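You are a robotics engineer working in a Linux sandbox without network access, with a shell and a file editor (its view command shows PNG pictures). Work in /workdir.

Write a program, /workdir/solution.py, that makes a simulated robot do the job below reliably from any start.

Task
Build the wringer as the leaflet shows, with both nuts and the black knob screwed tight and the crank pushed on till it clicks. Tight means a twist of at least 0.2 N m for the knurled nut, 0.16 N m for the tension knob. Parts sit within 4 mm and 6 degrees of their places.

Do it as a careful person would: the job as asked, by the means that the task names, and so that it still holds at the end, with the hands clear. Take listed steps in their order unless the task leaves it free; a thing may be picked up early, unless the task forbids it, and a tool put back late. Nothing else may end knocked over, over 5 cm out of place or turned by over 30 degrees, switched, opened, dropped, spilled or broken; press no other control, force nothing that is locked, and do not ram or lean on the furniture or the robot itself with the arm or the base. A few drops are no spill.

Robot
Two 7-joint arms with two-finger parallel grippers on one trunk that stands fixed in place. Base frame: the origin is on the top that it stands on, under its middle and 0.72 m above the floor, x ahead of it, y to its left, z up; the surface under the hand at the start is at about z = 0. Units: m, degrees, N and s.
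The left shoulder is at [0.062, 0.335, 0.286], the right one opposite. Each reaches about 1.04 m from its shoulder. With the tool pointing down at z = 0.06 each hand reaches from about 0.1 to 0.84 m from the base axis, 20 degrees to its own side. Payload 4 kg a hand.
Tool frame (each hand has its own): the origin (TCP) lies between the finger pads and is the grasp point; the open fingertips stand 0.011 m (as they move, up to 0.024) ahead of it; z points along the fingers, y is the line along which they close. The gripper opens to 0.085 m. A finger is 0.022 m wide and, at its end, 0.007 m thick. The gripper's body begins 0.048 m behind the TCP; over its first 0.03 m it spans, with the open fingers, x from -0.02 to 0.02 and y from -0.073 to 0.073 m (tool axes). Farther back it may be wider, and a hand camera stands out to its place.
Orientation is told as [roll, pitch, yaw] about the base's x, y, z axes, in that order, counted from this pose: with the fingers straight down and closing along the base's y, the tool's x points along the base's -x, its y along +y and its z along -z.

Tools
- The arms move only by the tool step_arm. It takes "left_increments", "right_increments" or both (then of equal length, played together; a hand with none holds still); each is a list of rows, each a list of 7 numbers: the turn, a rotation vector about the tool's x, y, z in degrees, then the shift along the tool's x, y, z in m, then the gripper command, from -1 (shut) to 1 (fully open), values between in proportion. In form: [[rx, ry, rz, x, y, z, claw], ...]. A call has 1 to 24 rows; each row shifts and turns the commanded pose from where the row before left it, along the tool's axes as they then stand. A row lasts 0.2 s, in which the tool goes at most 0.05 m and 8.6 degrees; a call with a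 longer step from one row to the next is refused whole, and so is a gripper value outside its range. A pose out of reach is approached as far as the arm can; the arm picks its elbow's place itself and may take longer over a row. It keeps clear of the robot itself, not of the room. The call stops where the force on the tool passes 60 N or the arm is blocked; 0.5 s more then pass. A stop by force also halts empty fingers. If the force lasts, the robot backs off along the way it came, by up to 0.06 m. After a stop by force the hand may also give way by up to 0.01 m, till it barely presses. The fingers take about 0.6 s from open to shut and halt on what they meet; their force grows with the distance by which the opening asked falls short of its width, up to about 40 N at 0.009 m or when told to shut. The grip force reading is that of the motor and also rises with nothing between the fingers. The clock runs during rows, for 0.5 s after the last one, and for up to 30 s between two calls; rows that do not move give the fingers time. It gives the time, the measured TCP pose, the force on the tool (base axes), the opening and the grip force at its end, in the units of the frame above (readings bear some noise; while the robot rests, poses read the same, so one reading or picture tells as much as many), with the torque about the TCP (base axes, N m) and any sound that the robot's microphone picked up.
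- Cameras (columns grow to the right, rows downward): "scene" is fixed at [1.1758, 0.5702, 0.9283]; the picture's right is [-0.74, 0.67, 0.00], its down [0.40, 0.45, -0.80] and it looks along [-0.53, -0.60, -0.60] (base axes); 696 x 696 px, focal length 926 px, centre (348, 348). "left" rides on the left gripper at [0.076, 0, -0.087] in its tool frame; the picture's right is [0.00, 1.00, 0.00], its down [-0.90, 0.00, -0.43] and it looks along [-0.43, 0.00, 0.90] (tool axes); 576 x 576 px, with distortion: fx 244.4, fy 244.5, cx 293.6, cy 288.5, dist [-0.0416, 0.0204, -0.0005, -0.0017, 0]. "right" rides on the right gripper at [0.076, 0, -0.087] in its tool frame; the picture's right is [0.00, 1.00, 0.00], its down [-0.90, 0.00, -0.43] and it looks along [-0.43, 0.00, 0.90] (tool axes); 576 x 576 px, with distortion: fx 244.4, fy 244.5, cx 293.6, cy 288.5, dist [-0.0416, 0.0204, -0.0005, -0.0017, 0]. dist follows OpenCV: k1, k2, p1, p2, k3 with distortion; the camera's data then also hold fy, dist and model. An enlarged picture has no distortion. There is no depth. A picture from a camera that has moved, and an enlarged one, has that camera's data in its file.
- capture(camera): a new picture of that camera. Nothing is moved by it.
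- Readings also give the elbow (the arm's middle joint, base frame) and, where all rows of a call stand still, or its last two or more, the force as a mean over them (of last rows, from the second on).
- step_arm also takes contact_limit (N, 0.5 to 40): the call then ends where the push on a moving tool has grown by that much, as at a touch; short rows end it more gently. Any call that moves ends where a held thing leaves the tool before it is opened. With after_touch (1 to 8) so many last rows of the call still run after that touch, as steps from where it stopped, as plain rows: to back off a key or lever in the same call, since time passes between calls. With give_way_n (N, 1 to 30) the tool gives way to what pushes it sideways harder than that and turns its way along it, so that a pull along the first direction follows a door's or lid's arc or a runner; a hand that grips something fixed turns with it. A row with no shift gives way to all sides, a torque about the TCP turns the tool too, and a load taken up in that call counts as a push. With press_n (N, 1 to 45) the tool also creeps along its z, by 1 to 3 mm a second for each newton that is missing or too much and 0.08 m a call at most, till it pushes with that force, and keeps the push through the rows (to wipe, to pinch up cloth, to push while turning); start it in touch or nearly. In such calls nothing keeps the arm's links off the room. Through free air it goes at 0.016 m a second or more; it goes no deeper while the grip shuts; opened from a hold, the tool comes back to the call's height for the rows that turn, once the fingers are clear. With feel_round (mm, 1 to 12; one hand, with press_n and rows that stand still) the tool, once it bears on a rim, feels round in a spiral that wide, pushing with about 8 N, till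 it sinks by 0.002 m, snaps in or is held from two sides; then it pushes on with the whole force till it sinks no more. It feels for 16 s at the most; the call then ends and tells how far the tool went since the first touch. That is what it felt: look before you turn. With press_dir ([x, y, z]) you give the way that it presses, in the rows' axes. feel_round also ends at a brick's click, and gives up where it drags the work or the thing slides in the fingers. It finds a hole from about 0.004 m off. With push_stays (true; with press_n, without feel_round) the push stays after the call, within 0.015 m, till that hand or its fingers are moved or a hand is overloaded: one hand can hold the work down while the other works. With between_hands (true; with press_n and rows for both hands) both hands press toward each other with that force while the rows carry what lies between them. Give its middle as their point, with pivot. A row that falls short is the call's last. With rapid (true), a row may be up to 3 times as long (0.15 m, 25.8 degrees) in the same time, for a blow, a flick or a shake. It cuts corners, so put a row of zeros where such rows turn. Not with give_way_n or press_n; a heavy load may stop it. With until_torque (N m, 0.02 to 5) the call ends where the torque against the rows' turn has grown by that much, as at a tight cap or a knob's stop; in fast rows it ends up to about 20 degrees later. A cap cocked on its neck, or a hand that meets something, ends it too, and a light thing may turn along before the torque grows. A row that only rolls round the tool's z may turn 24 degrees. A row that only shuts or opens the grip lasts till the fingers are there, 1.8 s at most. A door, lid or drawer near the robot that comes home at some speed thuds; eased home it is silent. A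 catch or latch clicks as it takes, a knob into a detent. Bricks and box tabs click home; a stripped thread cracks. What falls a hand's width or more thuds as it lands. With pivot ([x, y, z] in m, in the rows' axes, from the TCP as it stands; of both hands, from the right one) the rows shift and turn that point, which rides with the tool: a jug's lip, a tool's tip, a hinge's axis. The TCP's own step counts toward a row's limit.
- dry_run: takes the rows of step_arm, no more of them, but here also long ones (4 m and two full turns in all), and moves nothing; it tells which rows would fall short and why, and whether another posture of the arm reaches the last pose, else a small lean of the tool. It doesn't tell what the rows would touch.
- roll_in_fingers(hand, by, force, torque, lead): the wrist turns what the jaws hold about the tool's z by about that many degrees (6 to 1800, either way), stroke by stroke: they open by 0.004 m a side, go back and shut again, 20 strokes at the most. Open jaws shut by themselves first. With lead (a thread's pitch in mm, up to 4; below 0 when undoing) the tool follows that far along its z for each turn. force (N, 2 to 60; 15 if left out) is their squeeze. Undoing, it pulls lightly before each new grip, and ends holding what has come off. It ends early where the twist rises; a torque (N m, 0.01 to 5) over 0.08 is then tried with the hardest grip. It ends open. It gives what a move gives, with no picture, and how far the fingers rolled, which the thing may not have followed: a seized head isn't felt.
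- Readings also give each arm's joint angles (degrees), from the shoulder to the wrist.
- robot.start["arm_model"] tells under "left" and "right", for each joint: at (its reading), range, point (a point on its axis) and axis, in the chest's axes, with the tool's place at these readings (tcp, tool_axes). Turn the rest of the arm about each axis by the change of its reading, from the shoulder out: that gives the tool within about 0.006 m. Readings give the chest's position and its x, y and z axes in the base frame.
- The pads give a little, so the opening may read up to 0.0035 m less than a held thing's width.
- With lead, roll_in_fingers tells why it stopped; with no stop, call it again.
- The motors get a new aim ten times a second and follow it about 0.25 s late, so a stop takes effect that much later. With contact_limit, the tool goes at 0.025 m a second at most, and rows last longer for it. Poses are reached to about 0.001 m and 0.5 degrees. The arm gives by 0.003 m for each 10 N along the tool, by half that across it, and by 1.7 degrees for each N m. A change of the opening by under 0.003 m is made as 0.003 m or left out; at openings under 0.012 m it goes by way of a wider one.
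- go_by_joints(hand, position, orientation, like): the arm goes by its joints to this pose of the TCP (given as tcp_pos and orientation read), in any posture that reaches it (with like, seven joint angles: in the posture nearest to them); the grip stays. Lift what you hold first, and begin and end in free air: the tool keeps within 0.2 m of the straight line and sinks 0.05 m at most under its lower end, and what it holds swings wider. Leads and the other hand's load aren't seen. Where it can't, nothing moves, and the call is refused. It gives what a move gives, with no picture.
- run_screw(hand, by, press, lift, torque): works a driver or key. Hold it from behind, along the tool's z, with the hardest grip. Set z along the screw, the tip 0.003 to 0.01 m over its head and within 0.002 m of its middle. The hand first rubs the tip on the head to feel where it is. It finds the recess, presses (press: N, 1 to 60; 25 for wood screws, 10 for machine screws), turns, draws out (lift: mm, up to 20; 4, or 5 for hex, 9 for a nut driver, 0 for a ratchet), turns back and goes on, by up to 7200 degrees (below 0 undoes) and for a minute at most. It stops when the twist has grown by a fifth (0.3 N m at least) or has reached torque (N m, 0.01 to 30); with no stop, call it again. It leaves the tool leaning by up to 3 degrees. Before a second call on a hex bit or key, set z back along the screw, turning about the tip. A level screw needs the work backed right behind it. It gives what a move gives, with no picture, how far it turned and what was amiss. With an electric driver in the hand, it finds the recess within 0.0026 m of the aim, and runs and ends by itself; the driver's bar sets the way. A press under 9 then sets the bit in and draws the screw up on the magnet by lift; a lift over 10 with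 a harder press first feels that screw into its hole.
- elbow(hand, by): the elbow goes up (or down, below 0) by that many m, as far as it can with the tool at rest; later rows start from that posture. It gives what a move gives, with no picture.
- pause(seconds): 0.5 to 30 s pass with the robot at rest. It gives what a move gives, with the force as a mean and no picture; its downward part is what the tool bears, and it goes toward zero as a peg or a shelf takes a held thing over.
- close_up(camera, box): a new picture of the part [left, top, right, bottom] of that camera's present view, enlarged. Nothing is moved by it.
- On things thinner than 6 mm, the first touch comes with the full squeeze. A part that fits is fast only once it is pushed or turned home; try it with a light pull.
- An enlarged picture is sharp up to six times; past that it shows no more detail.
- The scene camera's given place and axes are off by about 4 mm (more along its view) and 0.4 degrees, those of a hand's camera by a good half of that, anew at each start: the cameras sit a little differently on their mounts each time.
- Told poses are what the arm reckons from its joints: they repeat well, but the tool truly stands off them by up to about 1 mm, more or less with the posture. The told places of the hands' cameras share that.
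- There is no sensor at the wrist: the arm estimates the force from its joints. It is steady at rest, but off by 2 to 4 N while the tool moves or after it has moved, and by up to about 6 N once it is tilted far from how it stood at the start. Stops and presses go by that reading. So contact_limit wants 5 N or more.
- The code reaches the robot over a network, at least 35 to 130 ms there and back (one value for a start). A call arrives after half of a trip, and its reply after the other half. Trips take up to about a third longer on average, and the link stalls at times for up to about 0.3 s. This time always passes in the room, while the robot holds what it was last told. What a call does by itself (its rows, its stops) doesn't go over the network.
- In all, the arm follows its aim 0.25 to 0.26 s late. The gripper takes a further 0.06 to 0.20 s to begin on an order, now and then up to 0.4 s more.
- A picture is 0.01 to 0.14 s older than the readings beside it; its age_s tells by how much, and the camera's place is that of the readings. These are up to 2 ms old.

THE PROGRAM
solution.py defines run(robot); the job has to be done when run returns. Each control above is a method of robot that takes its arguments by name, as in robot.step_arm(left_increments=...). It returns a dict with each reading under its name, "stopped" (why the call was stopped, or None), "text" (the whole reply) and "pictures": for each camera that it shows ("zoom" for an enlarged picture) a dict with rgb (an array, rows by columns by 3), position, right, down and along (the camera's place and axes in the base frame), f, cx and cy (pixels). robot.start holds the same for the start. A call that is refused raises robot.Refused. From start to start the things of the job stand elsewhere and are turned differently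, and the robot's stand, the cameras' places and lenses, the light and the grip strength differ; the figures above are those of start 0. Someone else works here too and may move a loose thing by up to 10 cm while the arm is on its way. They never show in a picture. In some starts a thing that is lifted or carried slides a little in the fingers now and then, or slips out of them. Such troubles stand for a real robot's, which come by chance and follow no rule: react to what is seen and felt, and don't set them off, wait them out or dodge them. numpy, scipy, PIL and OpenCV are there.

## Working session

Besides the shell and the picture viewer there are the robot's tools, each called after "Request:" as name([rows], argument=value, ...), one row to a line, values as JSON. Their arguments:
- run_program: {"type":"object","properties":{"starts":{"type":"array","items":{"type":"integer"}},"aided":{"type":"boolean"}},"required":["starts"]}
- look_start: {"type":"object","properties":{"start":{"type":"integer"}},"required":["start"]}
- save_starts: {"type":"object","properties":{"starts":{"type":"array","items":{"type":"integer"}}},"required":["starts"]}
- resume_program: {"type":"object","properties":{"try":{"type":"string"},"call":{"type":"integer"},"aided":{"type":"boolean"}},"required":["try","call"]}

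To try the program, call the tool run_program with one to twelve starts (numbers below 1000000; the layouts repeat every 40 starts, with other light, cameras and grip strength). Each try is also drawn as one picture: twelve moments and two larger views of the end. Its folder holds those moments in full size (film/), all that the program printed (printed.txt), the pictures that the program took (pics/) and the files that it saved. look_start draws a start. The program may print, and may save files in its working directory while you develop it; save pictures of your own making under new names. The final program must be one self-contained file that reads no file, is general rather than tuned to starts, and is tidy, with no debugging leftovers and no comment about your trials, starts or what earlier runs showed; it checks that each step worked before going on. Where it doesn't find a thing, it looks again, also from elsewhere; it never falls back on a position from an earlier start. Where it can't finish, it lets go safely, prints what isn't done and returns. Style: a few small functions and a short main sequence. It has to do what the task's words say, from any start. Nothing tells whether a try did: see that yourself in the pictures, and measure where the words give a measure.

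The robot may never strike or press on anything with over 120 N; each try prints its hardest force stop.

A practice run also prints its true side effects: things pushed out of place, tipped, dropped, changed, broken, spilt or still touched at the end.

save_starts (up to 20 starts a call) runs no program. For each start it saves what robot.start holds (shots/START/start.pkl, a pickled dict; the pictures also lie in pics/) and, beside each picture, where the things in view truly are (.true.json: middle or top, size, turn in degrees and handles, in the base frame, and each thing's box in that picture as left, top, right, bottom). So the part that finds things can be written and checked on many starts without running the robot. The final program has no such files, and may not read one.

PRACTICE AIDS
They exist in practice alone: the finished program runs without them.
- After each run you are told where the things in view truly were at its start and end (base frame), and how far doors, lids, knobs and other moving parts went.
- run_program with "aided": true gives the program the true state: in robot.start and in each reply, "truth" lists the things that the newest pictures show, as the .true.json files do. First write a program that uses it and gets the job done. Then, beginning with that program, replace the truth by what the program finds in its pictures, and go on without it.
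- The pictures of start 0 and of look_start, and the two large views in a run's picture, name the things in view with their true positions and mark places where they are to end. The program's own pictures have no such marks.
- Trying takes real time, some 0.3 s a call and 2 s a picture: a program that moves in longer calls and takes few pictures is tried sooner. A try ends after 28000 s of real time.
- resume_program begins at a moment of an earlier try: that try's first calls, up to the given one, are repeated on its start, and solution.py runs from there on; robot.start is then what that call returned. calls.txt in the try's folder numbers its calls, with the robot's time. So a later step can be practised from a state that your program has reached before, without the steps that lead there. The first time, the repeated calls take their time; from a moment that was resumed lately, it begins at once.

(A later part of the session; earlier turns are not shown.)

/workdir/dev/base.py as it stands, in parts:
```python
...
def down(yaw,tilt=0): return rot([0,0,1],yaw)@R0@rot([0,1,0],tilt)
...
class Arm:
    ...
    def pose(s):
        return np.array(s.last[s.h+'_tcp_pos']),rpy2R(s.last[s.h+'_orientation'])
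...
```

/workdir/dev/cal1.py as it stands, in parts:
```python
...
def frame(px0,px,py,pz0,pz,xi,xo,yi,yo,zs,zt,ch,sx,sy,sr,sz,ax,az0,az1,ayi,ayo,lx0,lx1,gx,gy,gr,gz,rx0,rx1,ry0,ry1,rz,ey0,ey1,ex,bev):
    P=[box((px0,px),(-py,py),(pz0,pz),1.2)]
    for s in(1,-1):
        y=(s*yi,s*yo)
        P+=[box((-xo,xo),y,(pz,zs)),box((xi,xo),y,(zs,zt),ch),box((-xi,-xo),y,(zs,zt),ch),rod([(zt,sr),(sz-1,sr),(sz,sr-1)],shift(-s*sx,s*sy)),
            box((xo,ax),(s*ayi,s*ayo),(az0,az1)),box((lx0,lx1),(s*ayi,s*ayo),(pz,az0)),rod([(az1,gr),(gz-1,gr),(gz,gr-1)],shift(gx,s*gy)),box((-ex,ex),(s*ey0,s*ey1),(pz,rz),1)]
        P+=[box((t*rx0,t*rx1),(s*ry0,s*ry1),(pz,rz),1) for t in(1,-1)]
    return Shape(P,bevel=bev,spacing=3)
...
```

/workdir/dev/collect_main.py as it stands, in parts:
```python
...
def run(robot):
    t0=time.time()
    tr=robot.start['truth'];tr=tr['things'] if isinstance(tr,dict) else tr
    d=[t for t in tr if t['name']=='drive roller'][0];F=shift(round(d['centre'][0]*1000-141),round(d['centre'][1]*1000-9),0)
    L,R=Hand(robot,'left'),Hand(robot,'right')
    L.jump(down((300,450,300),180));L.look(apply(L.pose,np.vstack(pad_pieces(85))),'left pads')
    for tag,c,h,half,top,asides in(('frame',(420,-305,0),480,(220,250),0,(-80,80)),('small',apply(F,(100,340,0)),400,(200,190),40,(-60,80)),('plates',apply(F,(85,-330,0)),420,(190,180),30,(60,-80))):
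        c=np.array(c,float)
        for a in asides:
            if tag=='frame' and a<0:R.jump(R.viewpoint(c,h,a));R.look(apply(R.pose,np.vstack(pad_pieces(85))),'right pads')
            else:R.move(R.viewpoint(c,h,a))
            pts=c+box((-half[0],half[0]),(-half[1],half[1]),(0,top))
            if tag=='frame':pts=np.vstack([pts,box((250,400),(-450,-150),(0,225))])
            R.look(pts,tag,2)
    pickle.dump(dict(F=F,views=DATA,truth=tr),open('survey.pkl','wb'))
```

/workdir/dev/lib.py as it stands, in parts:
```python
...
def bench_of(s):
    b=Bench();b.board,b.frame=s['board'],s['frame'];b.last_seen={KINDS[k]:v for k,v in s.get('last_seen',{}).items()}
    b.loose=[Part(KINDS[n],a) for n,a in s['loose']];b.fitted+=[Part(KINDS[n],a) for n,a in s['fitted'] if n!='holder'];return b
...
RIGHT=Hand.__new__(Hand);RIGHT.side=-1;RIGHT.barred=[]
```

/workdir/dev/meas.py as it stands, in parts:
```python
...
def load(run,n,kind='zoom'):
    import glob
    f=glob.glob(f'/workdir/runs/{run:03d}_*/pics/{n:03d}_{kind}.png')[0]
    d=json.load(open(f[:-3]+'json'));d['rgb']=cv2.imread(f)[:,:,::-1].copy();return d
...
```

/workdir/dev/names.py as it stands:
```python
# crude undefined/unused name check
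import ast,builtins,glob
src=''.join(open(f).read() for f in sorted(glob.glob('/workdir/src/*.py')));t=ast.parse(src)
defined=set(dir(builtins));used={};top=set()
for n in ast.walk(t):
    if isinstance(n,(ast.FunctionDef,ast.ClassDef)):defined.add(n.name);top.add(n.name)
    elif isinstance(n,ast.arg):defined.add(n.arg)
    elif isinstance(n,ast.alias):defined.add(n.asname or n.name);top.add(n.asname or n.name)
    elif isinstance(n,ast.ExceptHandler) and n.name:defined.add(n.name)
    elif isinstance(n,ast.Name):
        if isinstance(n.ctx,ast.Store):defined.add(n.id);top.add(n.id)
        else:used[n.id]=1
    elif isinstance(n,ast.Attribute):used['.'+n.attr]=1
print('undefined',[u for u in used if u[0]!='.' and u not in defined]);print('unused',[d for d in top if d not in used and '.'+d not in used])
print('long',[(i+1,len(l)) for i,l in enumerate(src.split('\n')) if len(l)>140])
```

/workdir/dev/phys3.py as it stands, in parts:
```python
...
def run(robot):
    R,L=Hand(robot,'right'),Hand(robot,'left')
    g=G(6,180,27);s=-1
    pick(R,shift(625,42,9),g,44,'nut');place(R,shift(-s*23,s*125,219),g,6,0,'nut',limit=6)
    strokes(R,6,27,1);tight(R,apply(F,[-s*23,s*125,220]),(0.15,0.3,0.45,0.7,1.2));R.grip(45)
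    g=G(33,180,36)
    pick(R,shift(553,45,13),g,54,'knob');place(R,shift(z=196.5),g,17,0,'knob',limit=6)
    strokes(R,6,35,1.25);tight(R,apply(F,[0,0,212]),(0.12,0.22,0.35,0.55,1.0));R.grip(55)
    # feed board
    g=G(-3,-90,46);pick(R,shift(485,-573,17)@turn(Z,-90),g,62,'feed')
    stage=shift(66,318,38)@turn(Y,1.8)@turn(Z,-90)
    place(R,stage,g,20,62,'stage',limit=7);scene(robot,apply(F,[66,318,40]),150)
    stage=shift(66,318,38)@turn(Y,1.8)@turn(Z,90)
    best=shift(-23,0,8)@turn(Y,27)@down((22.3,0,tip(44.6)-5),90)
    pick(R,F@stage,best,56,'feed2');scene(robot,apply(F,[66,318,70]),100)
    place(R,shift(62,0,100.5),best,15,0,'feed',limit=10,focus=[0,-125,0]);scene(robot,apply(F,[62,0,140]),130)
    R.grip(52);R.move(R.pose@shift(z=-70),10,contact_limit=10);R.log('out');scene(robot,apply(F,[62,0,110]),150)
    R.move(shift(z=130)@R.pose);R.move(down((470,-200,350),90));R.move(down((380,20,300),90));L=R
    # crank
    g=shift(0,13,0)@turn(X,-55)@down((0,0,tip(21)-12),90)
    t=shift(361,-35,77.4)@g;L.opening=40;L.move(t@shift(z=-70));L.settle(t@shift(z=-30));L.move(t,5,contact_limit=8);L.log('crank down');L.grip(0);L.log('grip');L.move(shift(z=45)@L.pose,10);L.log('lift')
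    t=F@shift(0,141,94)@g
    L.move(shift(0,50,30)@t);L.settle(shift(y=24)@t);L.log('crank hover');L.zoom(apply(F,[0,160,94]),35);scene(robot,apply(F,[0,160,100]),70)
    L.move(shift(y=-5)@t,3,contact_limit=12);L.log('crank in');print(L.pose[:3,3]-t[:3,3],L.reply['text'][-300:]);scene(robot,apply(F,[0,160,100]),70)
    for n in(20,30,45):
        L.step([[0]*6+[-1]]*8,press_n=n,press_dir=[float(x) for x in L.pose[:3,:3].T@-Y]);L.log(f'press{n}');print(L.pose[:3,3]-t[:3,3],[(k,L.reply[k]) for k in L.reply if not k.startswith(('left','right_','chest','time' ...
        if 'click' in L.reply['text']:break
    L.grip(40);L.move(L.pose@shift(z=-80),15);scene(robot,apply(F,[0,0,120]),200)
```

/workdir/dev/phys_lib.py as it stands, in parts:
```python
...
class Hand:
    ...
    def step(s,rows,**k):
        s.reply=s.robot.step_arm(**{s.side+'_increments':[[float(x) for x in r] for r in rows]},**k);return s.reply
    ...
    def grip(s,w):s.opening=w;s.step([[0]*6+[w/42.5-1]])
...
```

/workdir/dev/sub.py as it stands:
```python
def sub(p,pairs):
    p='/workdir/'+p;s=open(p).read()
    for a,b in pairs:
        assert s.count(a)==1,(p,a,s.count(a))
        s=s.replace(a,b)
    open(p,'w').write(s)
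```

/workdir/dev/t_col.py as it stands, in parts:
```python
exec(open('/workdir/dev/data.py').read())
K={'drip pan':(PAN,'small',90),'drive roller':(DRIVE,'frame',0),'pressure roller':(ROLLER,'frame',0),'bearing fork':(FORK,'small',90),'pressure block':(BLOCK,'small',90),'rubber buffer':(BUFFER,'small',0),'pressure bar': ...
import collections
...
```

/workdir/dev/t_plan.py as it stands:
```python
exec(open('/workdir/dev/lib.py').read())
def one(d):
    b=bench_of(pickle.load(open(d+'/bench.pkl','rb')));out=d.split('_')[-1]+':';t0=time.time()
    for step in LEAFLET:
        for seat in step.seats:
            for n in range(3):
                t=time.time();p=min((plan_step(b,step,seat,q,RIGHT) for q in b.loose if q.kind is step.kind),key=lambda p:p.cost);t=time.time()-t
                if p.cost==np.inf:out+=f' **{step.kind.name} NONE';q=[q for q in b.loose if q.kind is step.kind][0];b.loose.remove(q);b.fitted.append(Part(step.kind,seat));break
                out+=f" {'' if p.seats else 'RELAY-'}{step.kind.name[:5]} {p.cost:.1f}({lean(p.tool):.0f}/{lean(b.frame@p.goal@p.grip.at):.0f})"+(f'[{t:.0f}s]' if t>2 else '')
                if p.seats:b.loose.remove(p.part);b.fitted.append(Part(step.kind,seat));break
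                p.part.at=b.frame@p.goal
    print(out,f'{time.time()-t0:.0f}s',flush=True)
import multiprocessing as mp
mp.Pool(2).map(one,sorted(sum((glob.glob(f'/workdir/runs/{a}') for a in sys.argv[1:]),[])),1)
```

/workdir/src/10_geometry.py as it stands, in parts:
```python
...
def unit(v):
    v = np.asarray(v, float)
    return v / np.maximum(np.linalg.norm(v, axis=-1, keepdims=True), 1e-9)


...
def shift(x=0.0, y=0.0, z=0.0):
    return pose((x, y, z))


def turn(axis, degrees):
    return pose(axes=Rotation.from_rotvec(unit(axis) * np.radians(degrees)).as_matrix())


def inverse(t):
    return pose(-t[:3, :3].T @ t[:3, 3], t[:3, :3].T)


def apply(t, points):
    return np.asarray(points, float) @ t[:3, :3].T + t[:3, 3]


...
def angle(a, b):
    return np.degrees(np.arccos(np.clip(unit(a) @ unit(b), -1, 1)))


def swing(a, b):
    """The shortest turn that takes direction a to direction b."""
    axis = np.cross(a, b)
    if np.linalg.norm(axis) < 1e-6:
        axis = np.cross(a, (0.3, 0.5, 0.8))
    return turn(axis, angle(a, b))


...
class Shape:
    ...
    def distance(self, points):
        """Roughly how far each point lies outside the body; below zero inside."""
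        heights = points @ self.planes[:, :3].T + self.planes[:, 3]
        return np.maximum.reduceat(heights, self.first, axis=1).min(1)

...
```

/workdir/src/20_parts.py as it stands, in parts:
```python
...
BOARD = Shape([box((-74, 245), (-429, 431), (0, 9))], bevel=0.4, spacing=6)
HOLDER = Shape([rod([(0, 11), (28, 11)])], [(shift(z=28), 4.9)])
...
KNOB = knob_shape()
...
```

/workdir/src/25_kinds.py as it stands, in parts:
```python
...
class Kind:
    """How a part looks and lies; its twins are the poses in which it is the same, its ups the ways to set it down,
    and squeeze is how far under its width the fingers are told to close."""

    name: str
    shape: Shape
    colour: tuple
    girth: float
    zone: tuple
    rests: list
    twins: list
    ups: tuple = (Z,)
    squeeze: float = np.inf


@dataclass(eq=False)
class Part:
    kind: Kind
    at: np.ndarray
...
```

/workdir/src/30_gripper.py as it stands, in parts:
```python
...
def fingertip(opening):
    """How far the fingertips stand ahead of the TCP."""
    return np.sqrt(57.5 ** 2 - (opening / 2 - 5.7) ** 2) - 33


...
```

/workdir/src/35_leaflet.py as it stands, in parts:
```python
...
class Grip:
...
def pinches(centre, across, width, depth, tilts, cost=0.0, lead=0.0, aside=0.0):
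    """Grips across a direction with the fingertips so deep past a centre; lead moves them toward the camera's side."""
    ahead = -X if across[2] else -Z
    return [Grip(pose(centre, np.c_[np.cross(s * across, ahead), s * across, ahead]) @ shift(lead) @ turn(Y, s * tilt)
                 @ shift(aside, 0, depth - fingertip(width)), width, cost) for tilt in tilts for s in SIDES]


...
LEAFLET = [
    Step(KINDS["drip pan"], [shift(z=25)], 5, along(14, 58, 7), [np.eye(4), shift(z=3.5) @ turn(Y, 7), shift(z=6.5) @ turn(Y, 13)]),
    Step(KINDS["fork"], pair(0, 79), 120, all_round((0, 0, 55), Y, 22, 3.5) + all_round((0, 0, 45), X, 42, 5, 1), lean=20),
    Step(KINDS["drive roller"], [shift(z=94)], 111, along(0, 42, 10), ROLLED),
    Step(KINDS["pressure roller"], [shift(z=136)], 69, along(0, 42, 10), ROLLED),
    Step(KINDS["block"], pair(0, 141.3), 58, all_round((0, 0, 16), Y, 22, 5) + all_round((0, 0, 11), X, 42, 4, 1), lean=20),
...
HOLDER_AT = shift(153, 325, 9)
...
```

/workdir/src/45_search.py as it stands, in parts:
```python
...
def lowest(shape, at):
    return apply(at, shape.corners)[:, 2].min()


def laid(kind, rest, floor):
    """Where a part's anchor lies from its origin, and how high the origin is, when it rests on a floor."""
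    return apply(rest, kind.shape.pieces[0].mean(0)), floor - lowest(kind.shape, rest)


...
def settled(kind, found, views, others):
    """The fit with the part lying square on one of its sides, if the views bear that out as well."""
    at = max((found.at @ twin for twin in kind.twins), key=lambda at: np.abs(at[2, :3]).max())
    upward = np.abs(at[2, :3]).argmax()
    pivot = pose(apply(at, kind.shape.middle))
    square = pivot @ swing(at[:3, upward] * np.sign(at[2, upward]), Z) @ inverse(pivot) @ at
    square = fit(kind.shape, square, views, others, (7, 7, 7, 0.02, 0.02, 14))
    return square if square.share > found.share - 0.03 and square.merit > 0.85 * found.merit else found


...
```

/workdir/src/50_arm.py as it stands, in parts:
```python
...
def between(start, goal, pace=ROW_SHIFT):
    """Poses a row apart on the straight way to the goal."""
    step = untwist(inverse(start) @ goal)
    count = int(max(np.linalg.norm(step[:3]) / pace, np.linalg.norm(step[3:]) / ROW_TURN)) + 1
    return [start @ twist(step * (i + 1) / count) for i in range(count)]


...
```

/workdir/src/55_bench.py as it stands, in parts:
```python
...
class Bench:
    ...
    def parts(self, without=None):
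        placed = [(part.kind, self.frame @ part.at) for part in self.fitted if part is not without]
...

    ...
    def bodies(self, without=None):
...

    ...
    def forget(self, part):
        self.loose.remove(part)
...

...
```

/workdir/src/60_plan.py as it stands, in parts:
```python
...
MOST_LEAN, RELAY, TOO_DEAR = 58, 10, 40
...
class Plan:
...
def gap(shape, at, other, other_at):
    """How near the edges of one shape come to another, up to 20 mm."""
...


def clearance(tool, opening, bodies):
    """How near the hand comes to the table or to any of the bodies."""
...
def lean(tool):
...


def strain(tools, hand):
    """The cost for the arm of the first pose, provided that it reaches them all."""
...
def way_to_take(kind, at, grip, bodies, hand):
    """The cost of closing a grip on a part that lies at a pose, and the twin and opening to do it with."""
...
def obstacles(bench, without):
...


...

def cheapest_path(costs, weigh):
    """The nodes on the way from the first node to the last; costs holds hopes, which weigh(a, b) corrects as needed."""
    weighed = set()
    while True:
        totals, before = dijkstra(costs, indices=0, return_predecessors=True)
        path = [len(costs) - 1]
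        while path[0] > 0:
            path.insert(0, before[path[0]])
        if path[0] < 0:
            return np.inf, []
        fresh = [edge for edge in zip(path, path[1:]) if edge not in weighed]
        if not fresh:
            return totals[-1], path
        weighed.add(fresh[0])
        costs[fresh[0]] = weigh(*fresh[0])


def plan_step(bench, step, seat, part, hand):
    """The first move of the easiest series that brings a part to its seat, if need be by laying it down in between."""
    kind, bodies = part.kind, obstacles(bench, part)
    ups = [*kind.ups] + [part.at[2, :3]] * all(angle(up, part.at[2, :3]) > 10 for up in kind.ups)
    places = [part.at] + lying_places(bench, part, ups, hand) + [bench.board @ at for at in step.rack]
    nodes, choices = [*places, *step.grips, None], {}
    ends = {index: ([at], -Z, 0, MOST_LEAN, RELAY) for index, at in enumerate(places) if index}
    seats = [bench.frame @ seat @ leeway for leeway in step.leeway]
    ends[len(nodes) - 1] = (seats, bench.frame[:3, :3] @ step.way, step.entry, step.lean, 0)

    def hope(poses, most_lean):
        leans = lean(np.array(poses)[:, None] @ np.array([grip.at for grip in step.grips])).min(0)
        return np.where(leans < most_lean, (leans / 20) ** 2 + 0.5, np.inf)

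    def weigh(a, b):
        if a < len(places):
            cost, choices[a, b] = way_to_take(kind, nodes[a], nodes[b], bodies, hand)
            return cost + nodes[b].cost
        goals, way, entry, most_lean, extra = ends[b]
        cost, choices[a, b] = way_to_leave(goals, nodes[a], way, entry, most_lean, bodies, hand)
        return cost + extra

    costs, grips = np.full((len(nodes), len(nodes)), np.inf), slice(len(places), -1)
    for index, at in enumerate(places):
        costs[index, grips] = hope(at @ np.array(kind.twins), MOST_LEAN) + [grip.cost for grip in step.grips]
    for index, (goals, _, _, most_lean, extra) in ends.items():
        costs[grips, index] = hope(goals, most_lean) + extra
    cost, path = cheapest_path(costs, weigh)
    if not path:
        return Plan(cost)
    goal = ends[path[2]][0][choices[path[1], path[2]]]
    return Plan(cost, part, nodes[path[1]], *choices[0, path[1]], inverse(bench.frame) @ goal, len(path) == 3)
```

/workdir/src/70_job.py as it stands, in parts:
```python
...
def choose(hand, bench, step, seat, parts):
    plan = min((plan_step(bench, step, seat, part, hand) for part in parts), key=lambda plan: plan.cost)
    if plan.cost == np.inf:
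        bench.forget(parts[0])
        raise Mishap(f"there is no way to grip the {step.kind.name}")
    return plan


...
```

View /tmp/m.jpg

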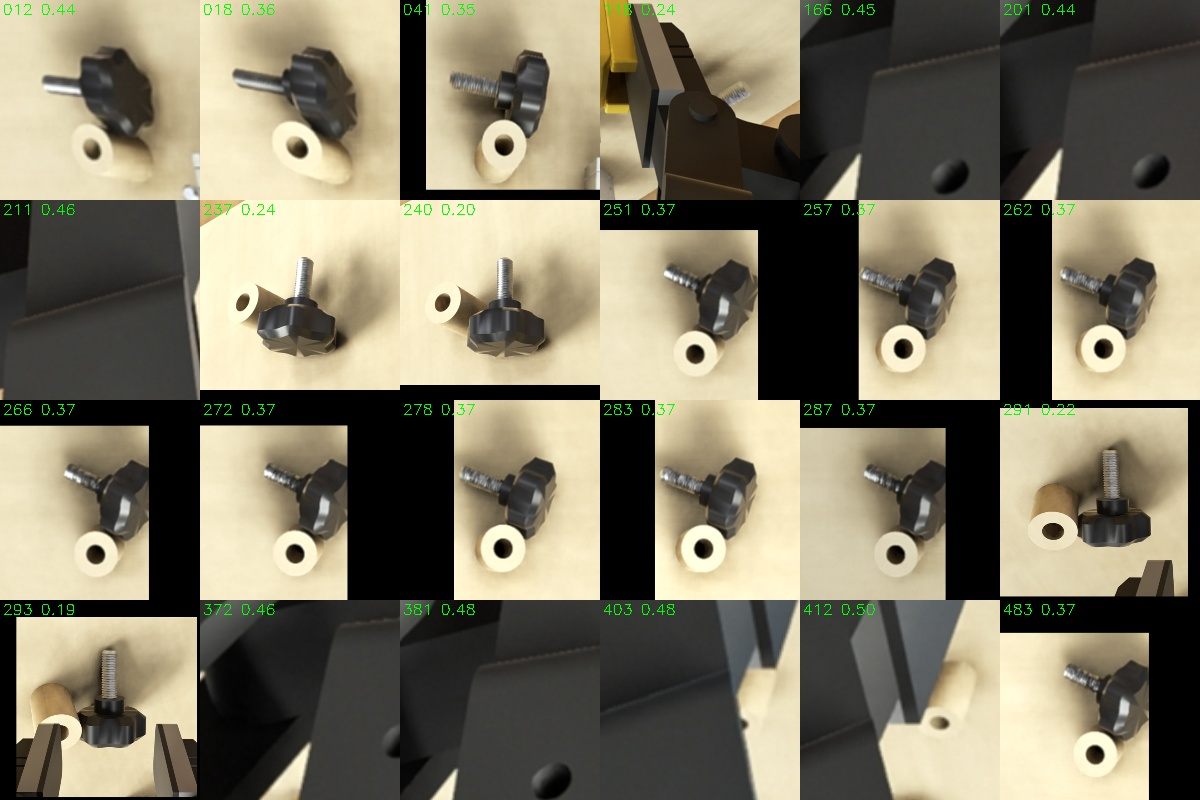

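```bash
cd /workdir && cat > dev/t_tight.py <<'EOF'
# drop poses that end touching something; collects those without a plan into /workdir/dev/stuck.pkl
exec(open('/workdir/dev/lib.py').read())
STEPS=[(st,se) for st in LEAFLET for se in st.seats]
UPS={'fork':[Z,Y,X,Y,X],'block':[Z,Y,X],'buffer':[Z,X],'nut':[Z,-Z,X,(0.64,0,0.77)],'knob':[X,Y,-Z,(0.93,0,0.37),(0.93,0,0.37)],'crank':[X,-X],'bar':[Z],'bridge':[Z],'feed board':[Z],'drip pan':[Z],'drive roller':[Z],'pressure roller':[Z]}
RUNS=sorted(glob.glob('/workdir/runs/023_*'))
def state(b):return dict(board=b.board,frame=b.frame,loose=[(p.kind.name,p.at) for p in b.loose],fitted=[(p.kind.name,p.at) for p in b.fitted])
def one(a):
    n,seed=a;rng=np.random.default_rng(seed*100+n)
    b=bench_of(pickle.load(open(f'{RUNS[seed%10]}/state{n}.pkl','rb'))['bench']);step,seat=STEPS[n];k=step.kind
    ps=[p for p in b.loose if p.kind is k]
    if not ps:return None
    part=ps[0];p0=apply(part.at,k.shape.middle)
    def g(at):return min(min(gap(k.shape,at,o,oa),gap(o,oa,k.shape,at)) for o,oa in b.bodies(part))
    ok=False
    for _ in range(500):
        xy=p0+rng.uniform(0,0.3)*(b.frame[:3,3]-p0)+rng.normal(0,40,3);up=UPS[k.name][rng.integers(len(UPS[k.name]))]
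        rest=turn(Z,rng.uniform(0,360))@swing(unit(up),Z)
        for floor in (0,9):
            at=pose(np.r_[xy[:2],floor]-apply(rest,k.shape.middle)*(1,1,0)+Z*laid(k,rest,0)[1])@rest
            if g(at)>-0.3:break
        else:continue
        d=turn(Z,rng.uniform(0,360))[:3,0]*1.5
        for i in range(30):
            if g(pose(d)@at)<-0.3:ok=True;break
            at=pose(d)@at
        if ok:break
    if not ok:return None
    part.at=at;t=time.time();p=plan_step(b,step,seat,part,RIGHT)
    near=min(b.bodies(part)[(floor>0):],key=lambda o:min(gap(k.shape,at,*o),gap(*o,k.shape,at)))[0];near=[a for a,v in globals().items() if v is near][0]
    return dict(name=k.name,ok=p.cost<np.inf,n=n,i=b.loose.index(part),state=state(b),t=time.time()-t,text=f'{k.name} up{np.round(up,1)} at{apply(inverse(b.frame)@at,k.shape.middle)} by {near}')
import multiprocessing as mp
R=[r for r in mp.Pool(2).map(one,[(n,s) for n in map(int,sys.argv[2:]) for s in range(int(sys.argv[1]))],1) if r]
for k in dict.fromkeys(r['name'] for r in R):
    r=[x for x in R if x['name']==k];print(k,'ok',sum(x['ok'] for x in r),'/',len(r),f'max {max(x["t"] for x in r):.0f}s')
pickle.dump([r for r in R if not r['ok']],open('/workdir/dev/stuck.pkl','wb'))
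EOF
OMP_NUM_THREADS=1 OPENBLAS_NUM_THREADS=1 timeout 570 python3 dev/t_tight.py 30 0 2 3 6 8 9 10 12 13 14 15; python3 -c "
import pickle
for i,r in enumerate(pickle.load(open('/workdir/dev/stuck.pkl','rb'))):print(i,r['text'])"
```

```text
drip pan ok 30 / 30 max 1s
fork ok 24 / 30 max 2s
drive roller ok 29 / 30 max 13s
block ok 23 / 30 max 3s
buffer ok 29 / 30 max 20s
bar ok 29 / 30 max 4s
bridge ok 20 / 22 max 3s
nut ok 27 / 30 max 26s
knob ok 30 / 30 max 3s
feed board ok 29 / 30 max 10s
crank ok 20 / 30 max 2s
0 fork up[0. 1. 0.] at[140.3 189.9  20. ] by DRIVE
1 fork up[0. 1. 0.] at[ 90.2 264.7  19.9] by KNOB
2 fork up[1. 0. 0.] at[-27.3 170.9  29.9] by FRAME
3 fork up[1. 0. 0.] at[-10.4 195.2  29.9] by BUFFER
4 fork up[0. 1. 0.] at[  8.7 291.4  20. ] by CRADLE
5 fork up[1. 0. 0.] at[-30.9 232.2  29.9] by CRADLE
6 drive roller up[0. 0. 1.] at[169.2 -15.4  30.1] by ROLLER
7 block up[0. 1. 0.] at[138.8 286.3  20.2] by HOLDER
8 block up[1. 0. 0.] at[ 53.8 171.6  30.2] by FRAME
9 block up[0. 1. 0.] at[-24.3 243.   19.6] by CRADLE
10 block up[0. 1. 0.] at[  9.8 279.3  20.4] by CRADLE
11 block up[0. 0. 1.] at[ 11.5 182.6  31.2] by BUFFER
12 block up[0. 1. 0.] at[-62.  170.1  19.7] by FRAME
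13 block up[0. 1. 0.] at[141.1 356.7  20.3] by HOLDER
14 buffer up[1. 0. 0.] at[-10.5 255.8  19.7] by CRADLE
15 bar up[0. 0. 1.] at[   2.1 -176.8   12.9] by FRAME
16 bridge up[0. 0. 1.] at[  77.9 -460.7    7.3] by BOARD
17 bridge up[0. 0. 1.] at[ 117.5 -463.3    7.3] by BOARD
18 nut up[0.6 0.  0.8] at[175.3 337.8  19.8] by HOLDER
19 nut up[0.6 0.  0.8] at[140.9 303.6  19.9] by HOLDER
20 nut up[1. 0. 0.] at[-42.1 248.3  22.4] by CRADLE
21 feed board up[0. 0. 1.] at[  11.3 -179.4   12.3] by RACKS
22 crank up[1. 0. 0.] at[-28.7 270.5  20. ] by CRADLE
23 crank up[-1. -0. -0.] at[-44.5 191.3  19.9] by FRAME
24 crank up[1. 0. 0.] at[-84.9 180.4  19.4] by FRAME
25 crank up[-1. -0. -0.] at[-63.4 186.   19.2] by FRAME
26 crank up[-1. -0. -0.] at[-30.4 275.9  20. ] by CRADLE
27 crank up[1. 0. 0.] at[-12.5 217.6  19.5] by CRADLE
28 crank up[-1. -0. -0.] at[-32.4 260.4  20.6] by CRADLE
29 crank up[-1. -0. -0.] at[ 29.8 268.5  20. ] by CRADLE
30 crank up[1. 0. 0.] at[-48.5 191.3  20. ] by FRAME
31 crank up[-1. -0. -0.] at[-43.  244.5  19.9] by CRADLE
```

```bash
cd /workdir && cat > /tmp/e.py <<'EOF'
exec(open('/workdir/dev/sub.py').read())
sub('src/25_kinds.py',[("""    squeeze: float = np.inf
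""",'''    squeeze: float = np.inf

    def squarest(self, at):
        """Of the poses in which the part lies the same, the one that has an axis nearest to upright."""
        return max((at @ twin for twin in self.twins), key=lambda other: np.abs(other[2, :3]).max())
''')])
sub('src/45_search.py',[("""    at = max((found.at @ twin for twin in kind.twins), key=lambda at: np.abs(at[2, :3]).max())
""","""    at = kind.squarest(found.at)
""")])
sub('src/60_plan.py',[('''def cheapest_path(costs, weigh):
''','''def bite(basis, points, aside, depth):
    """The grip that takes so much of a solid's points between the pads, or None if they wouldn't bear squarely on it."""
    points = points[np.abs(points[:, 0] - aside) < 11]
    if not len(points):
        return None
    tip = points[:, 2].min() + depth
    points = points[points[:, 2] < tip]
    low, high = points[:, 1].min(), points[:, 1].max()
    faces = np.array([points[np.abs(points[:, 1] - side) < 1].mean(0) for side in (low, high)])
    (x, y, z), width = faces.mean(0), high - low
    if not 6 < width < 70 or np.ptp(faces[:, ::2], axis=0).max() > 3 or abs(x - aside) > 7 or z > tip - 2.5:
        return None
    return Grip(basis @ shift(aside, y, tip - fingertip(width)), width, 15 / (tip - z) + np.hypot(x, z) / 20 + abs(x - aside) / 4)


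def makeshift_grips(part):
    """Grips from above on any two opposite faces of a part as it lies, good enough to lift it out of a tight corner."""
    shape, at, grips = part.kind.shape, part.kind.squarest(part.at), []
    lattice = np.stack(np.meshgrid(*np.linspace(shape.corners.min(0), shape.corners.max(0), 45).T), -1).reshape(-1, 3)
    solid = lattice[shape.distance(lattice) < 0.4]
    for across in (X, Y, Z):
        for centred in pinches(solid.mean(0), across, 0, fingertip(0), range(-180, 180, 15)):
            if lean(at @ centred.at) < MOST_LEAN:
                points = apply(inverse(centred.at), solid)
                grips += [bite(centred.at, points, aside, depth) for aside in range(-60, 61, 6) for depth in (7, 11, 16, 26)]
    return [grip for grip in grips if grip]


def cheapest_path(costs, weigh):
'''),
('''def plan_step(bench, step, seat, part, hand):
    """The first move of the easiest series that brings a part to its seat, if need be by laying it down in between."""
    kind, bodies = part.kind, obstacles(bench, part)
''','''def plan_step(bench, step, seat, part, hand, makeshifts=()):
    """The first move of the easiest series that brings a part to its seat, if need be by laying it down in between;
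    the makeshift grips serve only to take it from where it lies and lay it down."""
    kind, bodies, grips = part.kind, obstacles(bench, part), [*step.grips, *makeshifts]
'''),
("[*places, *step.grips, None]","[*places, *grips, None]"),
("np.array([grip.at for grip in step.grips])","np.array([grip.at for grip in grips])"),
("""    costs, grips = np.full((len(nodes), len(nodes)), np.inf), slice(len(places), -1)
""","""    costs = np.full((len(nodes), len(nodes)), np.inf)
    held, makeshift = slice(len(places), -1), slice(len(places) + len(step.grips), -1)
"""),
("costs[index, grips] = hope(at @ np.array(kind.twins), MOST_LEAN) + [grip.cost for grip in step.grips]","costs[index, held] = hope(at @ np.array(kind.twins), MOST_LEAN) + [grip.cost for grip in grips]"),
("""        costs[grips, index] = hope(goals, most_lean) + extra
""","""        costs[held, index] = hope(goals, most_lean) + extra
    costs[1:, makeshift] = costs[makeshift, -1] = np.inf
""")])
sub('src/70_job.py',[("""    if plan.cost == np.inf:
        bench.forget(parts[0])
""","""    if plan.cost == np.inf:
        plan = plan_step(bench, step, seat, parts[0], hand, makeshift_grips(parts[0]))
    if plan.cost == np.inf:
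        bench.forget(parts[0])
""")])
EOF
python3 /tmp/e.py && python3 dev/names.py && cat > dev/t_knobholder.py <<'EOF'
exec(open('/workdir/dev/lib.py').read())
STEPS=[(st,se) for st in LEAFLET for se in st.seats]
RUNS=sorted(glob.glob('/workdir/runs/023_*'))
def state(b):return dict(board=b.board,frame=b.frame,loose=[(p.kind.name,p.at) for p in b.loose],fitted=[(p.kind.name,p.at) for p in b.fitted])
def one(seed):
    rng=np.random.default_rng(seed);n=13
    b=bench_of(pickle.load(open(f'{RUNS[seed%10]}/state{n}.pkl','rb'))['bench']);step,seat=STEPS[n];k=step.kind
    part=[p for p in b.loose if p.kind is k][0];H=b.frame@HOLDER_AT;d=turn(Z,rng.uniform(0,360))[:3,0]
    rest=turn(Z,rng.uniform(0,360))@turn(Y,67)@turn(Z,30*rng.integers(2));at=pose(H[:3,3]+60*d-apply(rest,k.shape.middle)*(1,1,0)-Z*lowest(k.shape,rest))@rest
    while min(gap(k.shape,at,HOLDER,H),gap(HOLDER,H,k.shape,at))>0.2:at=pose(-0.5*d)@at
    part.at=at;p=plan_step(b,step,seat,part,RIGHT)
    return dict(name=k.name,ok=p.cost<np.inf,n=n,i=b.loose.index(part),state=state(b),text=f'knob67 at{apply(inverse(H)@at,k.shape.middle)} axis{at[:2,2]} by HOLDER')
import multiprocessing as mp
R=mp.Pool(2).map(one,range(60),1);print(sum(r['ok'] for r in R),len(R))
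S=[r for r in pickle.load(open('/workdir/dev/stuck.pkl','rb')) if r['name']!='knob']+[r for r in R if not r['ok']];pickle.dump(S,open('/workdir/dev/stuck.pkl','wb'))
EOF
cat > dev/t_makeshift.py <<'EOF'
exec(open('/workdir/dev/lib.py').read())
STEPS=[(st,se) for st in LEAFLET for se in st.seats]
S=pickle.load(open('/workdir/dev/stuck.pkl','rb'))
def one(i):
    r=S[i];b=bench_of(r['state']);step,seat=STEPS[r['n']];part=b.loose[r['i']];t=time.time()
    g=makeshift_grips(part);t1=time.time()-t;p=plan_step(b,step,seat,part,RIGHT,g)
    return f"{i} {r['text']}: {len(g)} grips {t1:.0f}/{time.time()-t:.0f}s "+('**NONE' if p.cost==np.inf else f"cost {p.cost:.0f} w{p.grip.width:.0f} c{p.grip.cost:.1f} lean {lean(p.tool):.0f} clear {clearance(p.tool,p.opening,obstacles(b,part)):.1f}")
import multiprocessing as mp
for l in mp.Pool(2).imap(one,list(map(int,sys.argv[1:])) or range(len(S))):print(l,flush=True)
EOF
export OMP_NUM_THREADS=1 OPENBLAS_NUM_THREADS=1; timeout 200 python3 dev/t_knobholder.py; timeout 370 python3 dev/t_makeshift.py
```

```text
undefined []
unused ['_', 'run', '__init__']
long []
54 60
0 fork up[0. 1. 0.] at[140.3 189.9  20. ] by DRIVE: 796 grips 2/5s cost 26 w42 c1.9 lean 45 clear 3.4
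1 fork up[0. 1. 0.] at[ 90.2 264.7  19.9] by KNOB: 796 grips 1/8s cost 36 w42 c5.8 lean 45 clear 5.2
2 fork up[1. 0. 0.] at[-27.3 170.9  29.9] by FRAME: 814 grips 1/12s cost 37 w60 c3.2 lean 15 clear 5.9
3 fork up[1. 0. 0.] at[-10.4 195.2  29.9] by BUFFER: 814 grips 1/7s cost 35 w60 c2.6 lean 0 clear 4.9
4 fork up[0. 1. 0.] at[  8.7 291.4  20. ] by CRADLE: 796 grips 2/14s cost 37 w60 c2.1 lean 0 clear 5.8
5 fork up[1. 0. 0.] at[-30.9 232.2  29.9] by CRADLE: 814 grips 2/8s cost 36 w60 c2.6 lean 0 clear 8.1
6 drive roller up[0. 0. 1.] at[169.2 -15.4  30.1] by ROLLER: 232 grips 1/30s cost 28 w42 c7.4 lean 41 clear 1.7
7 block up[0. 1. 0.] at[138.8 286.3  20.2] by HOLDER: 590 grips 1/4s cost 27 w42 c3.9 lean 45 clear 5.6
8 block up[1. 0. 0.] at[ 53.8 171.6  30.2] by FRAME: 574 grips 1/7s cost 37 w21 c3.4 lean 15 clear 8.8
9 block up[0. 1. 0.] at[-24.3 243.   19.6] by CRADLE: 590 grips 1/8s cost 39 w21 c3.6 lean 0 clear 3.8
10 block up[0. 1. 0.] at[  9.8 279.3  20.4] by CRADLE: 590 grips 1/10s cost 39 w8 c3.6 lean 0 clear 4.4
11 block up[0. 0. 1.] at[ 11.5 182.6  31.2] by BUFFER: 532 grips 1/5s cost 15 w22 c4.4 lean 0 clear 6.9
12 block up[0. 1. 0.] at[-62.  170.1  19.7] by FRAME: 590 grips 1/11s cost 40 w21 c4.1 lean 15 clear 5.6
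13 block up[0. 1. 0.] at[141.1 356.7  20.3] by HOLDER: 590 grips 1/9s cost 39 w21 c3.6 lean 0 clear 6.7
14 buffer up[1. 0. 0.] at[-10.5 255.8  19.7] by CRADLE: 336 grips 2/122s cost 48 w22 c4.8 lean 18 clear 0.3
15 bar up[0. 0. 1.] at[   2.1 -176.8   12.9] by FRAME: 1008 grips 3/74s **NONE
16 bridge up[0. 0. 1.] at[  77.9 -460.7    7.3] by BOARD: 1076 grips 3/66s cost 25 w60 c4.3 lean 0 clear 2.9
17 bridge up[0. 0. 1.] at[ 117.5 -463.3    7.3] by BOARD: 1076 grips 2/58s cost 26 w60 c6.1 lean 15 clear 3.6
18 nut up[0.6 0.  0.8] at[175.3 337.8  19.8] by HOLDER: 334 grips 2/63s cost 42 w27 c4.6 lean 24 clear -1.4
19 nut up[0.6 0.  0.8] at[140.9 303.6  19.9] by HOLDER: 334 grips 2/58s cost 31 w27 c7.0 lean 30 clear -0.5
20 nut up[1. 0. 0.] at[-42.1 248.3  22.4] by CRADLE: 266 grips 1/19s **NONE
```

```bash
cd /workdir && cat > /tmp/e.py <<'EOF'
exec(open('/workdir/dev/sub.py').read())
sub('src/60_plan.py',[('''def makeshift_grips(part):
    """Grips from above on any two opposite faces of a part as it lies, good enough to lift it out of a tight corner."""
    shape, at, grips = part.kind.shape, part.kind.squarest(part.at), []
''','''def makeshift_grips(bench, part, hand):
    """The easiest grips on any two opposite faces of a part as it lies, good enough to lift it out of a tight corner."""
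    shape, at, grips = part.kind.shape, part.kind.squarest(part.at), []
'''),
("""    return [grip for grip in grips if grip]
""","""    kind, bodies = replace(part.kind, twins=[np.eye(4)]), obstacles(bench, part)
    return sorted(filter(None, grips), key=lambda grip: grip.cost + way_to_take(kind, at, grip, bodies, hand)[0])[:40]
""")])
sub('src/70_job.py',[("makeshift_grips(parts[0])","makeshift_grips(bench, parts[0], hand)")])
sub('dev/t_makeshift.py',[("makeshift_grips(part)","makeshift_grips(b,part,RIGHT)")])
EOF
python3 /tmp/e.py && python3 dev/names.py; export OMP_NUM_THREADS=1 OPENBLAS_NUM_THREADS=1; timeout 570 python3 dev/t_makeshift.py
```

```text
undefined []
unused ['_', '__init__', 'run']
long []
0 fork up[0. 1. 0.] at[140.3 189.9  20. ] by DRIVE: 40 grips 16/18s cost 36 w42 c1.6 lean 0 clear 8.1
1 fork up[0. 1. 0.] at[ 90.2 264.7  19.9] by KNOB: 40 grips 14/16s cost 36 w42 c1.6 lean 0 clear 9.1
2 fork up[1. 0. 0.] at[-27.3 170.9  29.9] by FRAME: 40 grips 9/10s cost 37 w60 c3.2 lean 15 clear 5.9
3 fork up[1. 0. 0.] at[-10.4 195.2  29.9] by BUFFER: 40 grips 11/12s cost 35 w60 c2.6 lean 0 clear 4.9
4 fork up[0. 1. 0.] at[  8.7 291.4  20. ] by CRADLE: 40 grips 11/13s cost 37 w60 c2.1 lean 0 clear 5.8
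5 fork up[1. 0. 0.] at[-30.9 232.2  29.9] by CRADLE: 40 grips 8/10s cost 36 w60 c2.6 lean 0 clear 8.1
6 drive roller up[0. 0. 1.] at[169.2 -15.4  30.1] by ROLLER: 40 grips 5/20s cost 28 w42 c7.4 lean 41 clear 1.7
7 block up[0. 1. 0.] at[138.8 286.3  20.2] by HOLDER: 40 grips 9/12s cost 39 w21 c3.6 lean 0 clear 4.5
8 block up[1. 0. 0.] at[ 53.8 171.6  30.2] by FRAME: 40 grips 10/12s cost 37 w21 c3.4 lean 15 clear 8.8
9 block up[0. 1. 0.] at[-24.3 243.   19.6] by CRADLE: 40 grips 8/10s cost 39 w21 c3.6 lean 0 clear 3.8
10 block up[0. 1. 0.] at[  9.8 279.3  20.4] by CRADLE: 40 grips 8/10s cost 39 w8 c3.6 lean 0 clear 4.4
11 block up[0. 0. 1.] at[ 11.5 182.6  31.2] by BUFFER: 40 grips 11/12s cost 16 w22 c4.4 lean 0 clear 6.9
12 block up[0. 1. 0.] at[-62.  170.1  19.7] by FRAME: 40 grips 7/9s cost 40 w21 c4.1 lean 15 clear 5.6
13 block up[0. 1. 0.] at[141.1 356.7  20.3] by HOLDER: 40 grips 8/9s cost 39 w21 c3.6 lean 0 clear 6.7
14 buffer up[1. 0. 0.] at[-10.5 255.8  19.7] by CRADLE: 40 grips 8/26s cost 48 w22 c4.8 lean 18 clear 0.3
15 bar up[0. 0. 1.] at[   2.1 -176.8   12.9] by FRAME: 40 grips 14/19s **NONE
16 bridge up[0. 0. 1.] at[  77.9 -460.7    7.3] by BOARD: 40 grips 12/18s cost 25 w60 c4.3 lean 0 clear 2.9
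17 bridge up[0. 0. 1.] at[ 117.5 -463.3    7.3] by BOARD: 40 grips 10/15s cost 26 w60 c6.1 lean 15 clear 3.6
18 nut up[0.6 0.  0.8] at[175.3 337.8  19.8] by HOLDER: 40 grips 4/25s cost 42 w27 c4.6 lean 24 clear -1.4
19 nut up[0.6 0.  0.8] at[140.9 303.6  19.9] by HOLDER: 40 grips 5/26s cost 31 w27 c7.0 lean 30 clear -0.5
20 nut up[1. 0. 0.] at[-42.1 248.3  22.4] by CRADLE: 40 grips 3/12s **NONE
21 feed board up[0. 0. 1.] at[  11.3 -179.4   12.3] by RACKS: 40 grips 13/18s **NONE
22 crank up[1. 0. 0.] at[-28.7 270.5  20. ] by CRADLE: 40 grips 5/6s cost 46 w61 c4.9 lean 0 clear 7.0
23 crank up[-1. -0. -0.] at[-44.5 191.3  19.9] by FRAME: 40 grips 4/5s cost 46 w26 c4.0 lean 0 clear 6.8
24 crank up[1. 0. 0.] at[-84.9 180.4  19.4] by FRAME: 40 grips 8/9s cost 45 w26 c4.0 lean 0 clear 15.8
25 crank up[-1. -0. -0.] at[-63.4 186.   19.2] by FRAME: 40 grips 5/7s cost 47 w26 c4.1 lean 15 clear 6.0
26 crank up[-1. -0. -0.] at[-30.4 275.9  20. ] by CRADLE: 40 grips 5/6s cost 45 w61 c4.0 lean 0 clear 10.0
27 crank up[1. 0. 0.] at[-12.5 217.6  19.5] by CRADLE: 40 grips 9/10s cost 45 w61 c4.0 lean 0 clear 6.0
28 crank up[-1. -0. -0.] at[-32.4 260.4  20.6] by CRADLE: 40 grips 4/6s cost 45 w61 c4.0 lean 0 clear 10.0
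29 crank up[-1. -0. -0.] at[ 29.8 268.5  20. ] by CRADLE: 40 grips 5/6s cost 45 w26 c4.0 lean 0 clear 6.8
30 crank up[1. 0. 0.] at[-48.5 191.3  20. ] by FRAME: 40 grips 10/11s cost 45 w26 c4.0 lean 0 clear 6.8
31 crank up[-1. -0. -0.] at[-43.  244.5  19.9] by CRADLE: 40 grips 10/11s cost 45 w26 c4.0 lean 0 clear 4.9
32 knob67 at[-19.3 -19.6  13.5] axis[ 0.7 -0.6] by HOLDER: 40 grips 4/5s **NONE
33 knob67 at[-25.1  18.3  13.5] axis[-0.2 -0.9] by HOLDER: 40 grips 3/6s **NONE
34 knob67 at[-21.4   1.9  12.3] axis[0.  0.9] by HOLDER: 40 grips 3/5s **NONE
35 knob67 at[28.9  1.9 13.5] axis[-0.2 -0.9] by HOLDER: 40 grips 3/5s **NONE
36 knob67 at[ 5.  29.1 13.5] axis[-0.9 -0.1] by HOLDER: 40 grips 2/3s **NONE
37 knob67 at[ -4.4 -28.7  13.4] axis[0.9 0.1] by HOLDER: 40 grips 3/5s **NONE
```

```bash
cd /workdir && cat > /tmp/k.py <<'EOF'
exec(open('/workdir/dev/lib.py').read())
STEPS=[(st,se) for st in LEAFLET for se in st.seats]
S=pickle.load(open('/workdir/dev/stuck.pkl','rb'))
_bite=bite;ALL=[]
def bite(b,p,aside,depth):
    g=_bite(b,p,aside,depth)
    if g:g.info=(aside,depth);ALL.append(g)
    return g
for i in (32,35,37):
    ALL.clear();r=S[i];b=bench_of(r['state']);step,seat=STEPS[r['n']];part=b.loose[r['i']];G=makeshift_grips(b,part,RIGHT);at=part.kind.squarest(part.at);B=obstacles(b,part)
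    print(i,len(ALL),[round(way_to_take(replace(part.kind,twins=[np.eye(4)]),at,g,B,RIGHT)[0],1) for g in G[:8]])
    rows=[]
    for g in ALL:
        t=at@g.at;o=g.width+9
        rows.append((round(clearance(t,o,B+[(KNOB,at)]),1),round(g.width),g.info,round(lean(t)),'holder',round(clearance(t,o,[(HOLDER,b.frame@HOLDER_AT)]),1),'board',round(clearance(t,o,[(BOARD,b.board)]),1),'self',round(clearance(t,o,[(KNOB,at)]),1),round(strain([t],RIGHT),1),g.at[:3,1].round()))
    for x in sorted(rows,key=lambda x:-x[0])[:6]:print('  ',*x)
    print('   stem',*max((x for x in rows if x[1]<10),key=lambda x:x[0]))
EOF
OMP_NUM_THREADS=1 python3 /tmp/k.py
```

```text
32 216 [np.float64(1.7), np.float64(2.2), np.float64(4.8), np.float64(2.1), np.float64(4.8), np.float64(1.4), np.float64(1.5), np.float64(6.3)]
   2.6 8 (30, 11) 7 holder 2.6 board 3.4 self 4.5 0.9 [1. 0. 0.]
   2.6 8 (-30, 11) 7 holder 2.6 board 3.4 self 4.5 0.3 [-1.  0.  0.]
   2.5 8 (36, 7) 8 holder 6.4 board 2.5 self 4.5 0.6 [1. 0. 0.]
   2.5 8 (-36, 7) 8 holder 6.4 board 2.5 self 4.5 0.5 [-1.  0.  0.]
   1.0 8 (30, 11) 8 holder 3.0 board 1.0 self 4.5 0.6 [1. 0. 0.]
   1.0 8 (-30, 11) 8 holder 3.0 board 1.0 self 4.5 0.5 [-1.  0.  0.]
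   stem 2.6 8 (30, 11) 7 holder 2.6 board 3.4 self 4.5 0.9 [1. 0. 0.]
35 216 [np.float64(0.4), np.float64(2.6), np.float64(3.2), np.float64(1.5), np.float64(4.1), np.float64(3.5), np.float64(4.7), np.float64(0.5)]
   3.6 8 (30, 11) 7 holder 3.6 board 4.1 self 4.5 0.3 [1. 0. 0.]
   3.6 8 (-30, 11) 7 holder 3.6 board 4.1 self 4.5 1.3 [-1.  0.  0.]
   3.2 8 (36, 7) 8 holder 9.1 board 3.2 self 4.5 0.3 [1. 0. 0.]
   3.2 8 (-36, 7) 8 holder 9.1 board 3.2 self 4.5 1.8 [-1.  0.  0.]
   1.7 8 (24, 7) 23 holder 2.5 board 3.9 self 1.7 1.5 [1. 0. 0.]
   1.7 8 (-24, 7) 23 holder 2.5 board 3.9 self 1.7 3.2 [-1.  0.  0.]
   stem 3.6 8 (30, 11) 7 holder 3.6 board 4.1 self 4.5 0.3 [1. 0. 0.]
37 216 [np.float64(0.3), np.float64(3.1), np.float64(2.1), np.float64(4.2), np.float64(3.8), np.float64(3.6), np.float64(3.9), np.float64(2.1)]
   3.0 8 (30, 11) 7 holder 3.0 board 3.6 self 4.5 2.1 [1. 0. 0.]
   3.0 8 (-30, 11) 7 holder 3.0 board 3.6 self 4.5 0.2 [-1.  0.  0.]
   2.7 8 (36, 7) 8 holder 8.9 board 2.7 self 4.5 1.4 [1. 0. 0.]
   2.7 8 (-36, 7) 8 holder 8.9 board 2.7 self 4.5 0.3 [-1.  0.  0.]
   1.7 8 (24, 7) 23 holder 2.6 board 3.3 self 1.7 1.6 [1. 0. 0.]
   1.7 8 (-24, 7) 23 holder 2.6 board 3.3 self 1.7 1.9 [-1.  0.  0.]
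   stem 3.0 8 (30, 11) 7 holder 3.0 board 3.6 self 4.5 2.1 [1. 0. 0.]
```

```bash
cd /workdir && export OMP_NUM_THREADS=1 OPENBLAS_NUM_THREADS=1; python3 dev/t_plan.py '016_start*' | sed 's/\[[0-9]*s\]//g; s/ [0-9]*s$//' | sort > /tmp/before.txt; cat > /tmp/e.py <<'EOF'
exec(open('/workdir/dev/sub.py').read())
sub('src/60_plan.py',[("""    ups = [*kind.ups] + [part.at[2, :3]] * all(angle(up, part.at[2, :3]) > 10 for up in kind.ups)
""","""    up_now = kind.squarest(part.at)[2, :3]
    ups = [*kind.ups] + [up_now] * all(angle(up, up_now) > 10 for up in kind.ups)
""")])
EOF
python3 /tmp/e.py; python3 dev/t_plan.py '016_start*' | sed 's/\[[0-9]*s\]//g; s/ [0-9]*s$//' | sort > /tmp/after.txt; wc -l /tmp/before.txt; diff /tmp/before.txt /tmp/after.txt && echo same plans; timeout 400 python3 dev/t_makeshift.py 14 18 19 20 32 33 34 35 36 37
```

```text
10 /tmp/before.txt
1c1
< start0: drip  1.3(15/7) fork 0.5(5/5) fork 0.5(5/5) drive 0.9(3/0) press 0.8(1/0) block 0.5(5/5) RELAY-block 11.9(0/0) block 0.6(5/5) buffe 0.2(2/0) buffe 0.2(1/0) bar 0.5(2/0) bridg 2.4(15/0) nut 1.2(16/0) RELAY-nut 23.6(4/0) nut 12.5(45/45) RELAY-knob 27.6(7/0) knob 12.9(45/45) feed  4.3(10/26) crank 4.0(25/25)
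---
> start0: drip  1.3(15/7) fork 0.5(5/5) fork 0.5(5/5) drive 0.9(3/0) press 0.8(1/0) block 0.5(5/5) RELAY-block 11.9(0/0) block 0.6(5/5) buffe 0.2(2/0) buffe 0.2(1/0) bar 0.5(2/0) bridg 2.4(15/0) nut 1.2(16/0) RELAY-nut 23.4(4/4) nut 12.2(44/45) RELAY-knob 27.6(7/0) knob 12.9(45/45) feed  4.3(10/26) crank 4.0(25/25)
3c3
< start2: drip  1.5(3/0) fork 0.6(5/5) fork 0.6(5/5) drive 0.7(0/0) press 0.7(3/0) block 0.5(5/5) block 0.5(5/5) buffe 0.2(0/0) RELAY-buffe 13.1(13/9) buffe 1.9(19/10) bar 0.4(0/0) bridg 0.4(2/0) nut 0.2(1/0) nut 0.5(5/10) knob 17.4(46/45) feed  5.0(9/26) crank 4.1(25/25)
---
> start2: drip  1.5(3/0) fork 0.6(5/5) fork 0.6(5/5) drive 0.7(0/0) press 0.7(3/0) block 0.5(5/5) block 0.5(5/5) buffe 0.2(0/0) RELAY-buffe 13.2(13/9) buffe 2.0(19/10) bar 0.4(0/0) bridg 0.4(2/0) nut 0.2(1/0) nut 0.5(5/10) knob 17.4(46/45) feed  5.0(9/26) crank 4.1(25/25)
14 buffer up[1. 0. 0.] at[-10.5 255.8  19.7] by CRADLE: 40 grips 7/25s cost 48 w22 c4.8 lean 18 clear 0.3
18 nut up[0.6 0.  0.8] at[175.3 337.8  19.8] by HOLDER: 40 grips 5/27s cost 42 w27 c4.6 lean 24 clear -1.4
19 nut up[0.6 0.  0.8] at[140.9 303.6  19.9] by HOLDER: 40 grips 5/27s cost 31 w27 c7.0 lean 30 clear -0.5
20 nut up[1. 0. 0.] at[-42.1 248.3  22.4] by CRADLE: 40 grips 4/12s **NONE
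32 knob67 at[-19.3 -19.6  13.5] axis[ 0.7 -0.6] by HOLDER: 40 grips 4/6s cost 26 w8 c6.2 lean 7 clear 2.6
33 knob67 at[-25.1  18.3  13.5] axis[-0.2 -0.9] by HOLDER: 40 grips 3/5s cost 22 w8 c4.0 lean 8 clear 3.3
34 knob67 at[-21.4   1.9  12.3] axis[0.  0.9] by HOLDER: 40 grips 3/5s **NONE
35 knob67 at[28.9  1.9 13.5] axis[-0.2 -0.9] by HOLDER: 40 grips 3/5s cost 24 w8 c6.2 lean 7 clear 3.4
36 knob67 at[ 5.  29.1 13.5] axis[-0.9 -0.1] by HOLDER: 40 grips 2/4s cost 24 w8 c6.2 lean 7 clear 3.4
37 knob67 at[ -4.4 -28.7  13.4] axis[0.9 0.1] by HOLDER: 40 grips 3/4s cost 24 w8 c6.2 lean 7 clear 3.9
```

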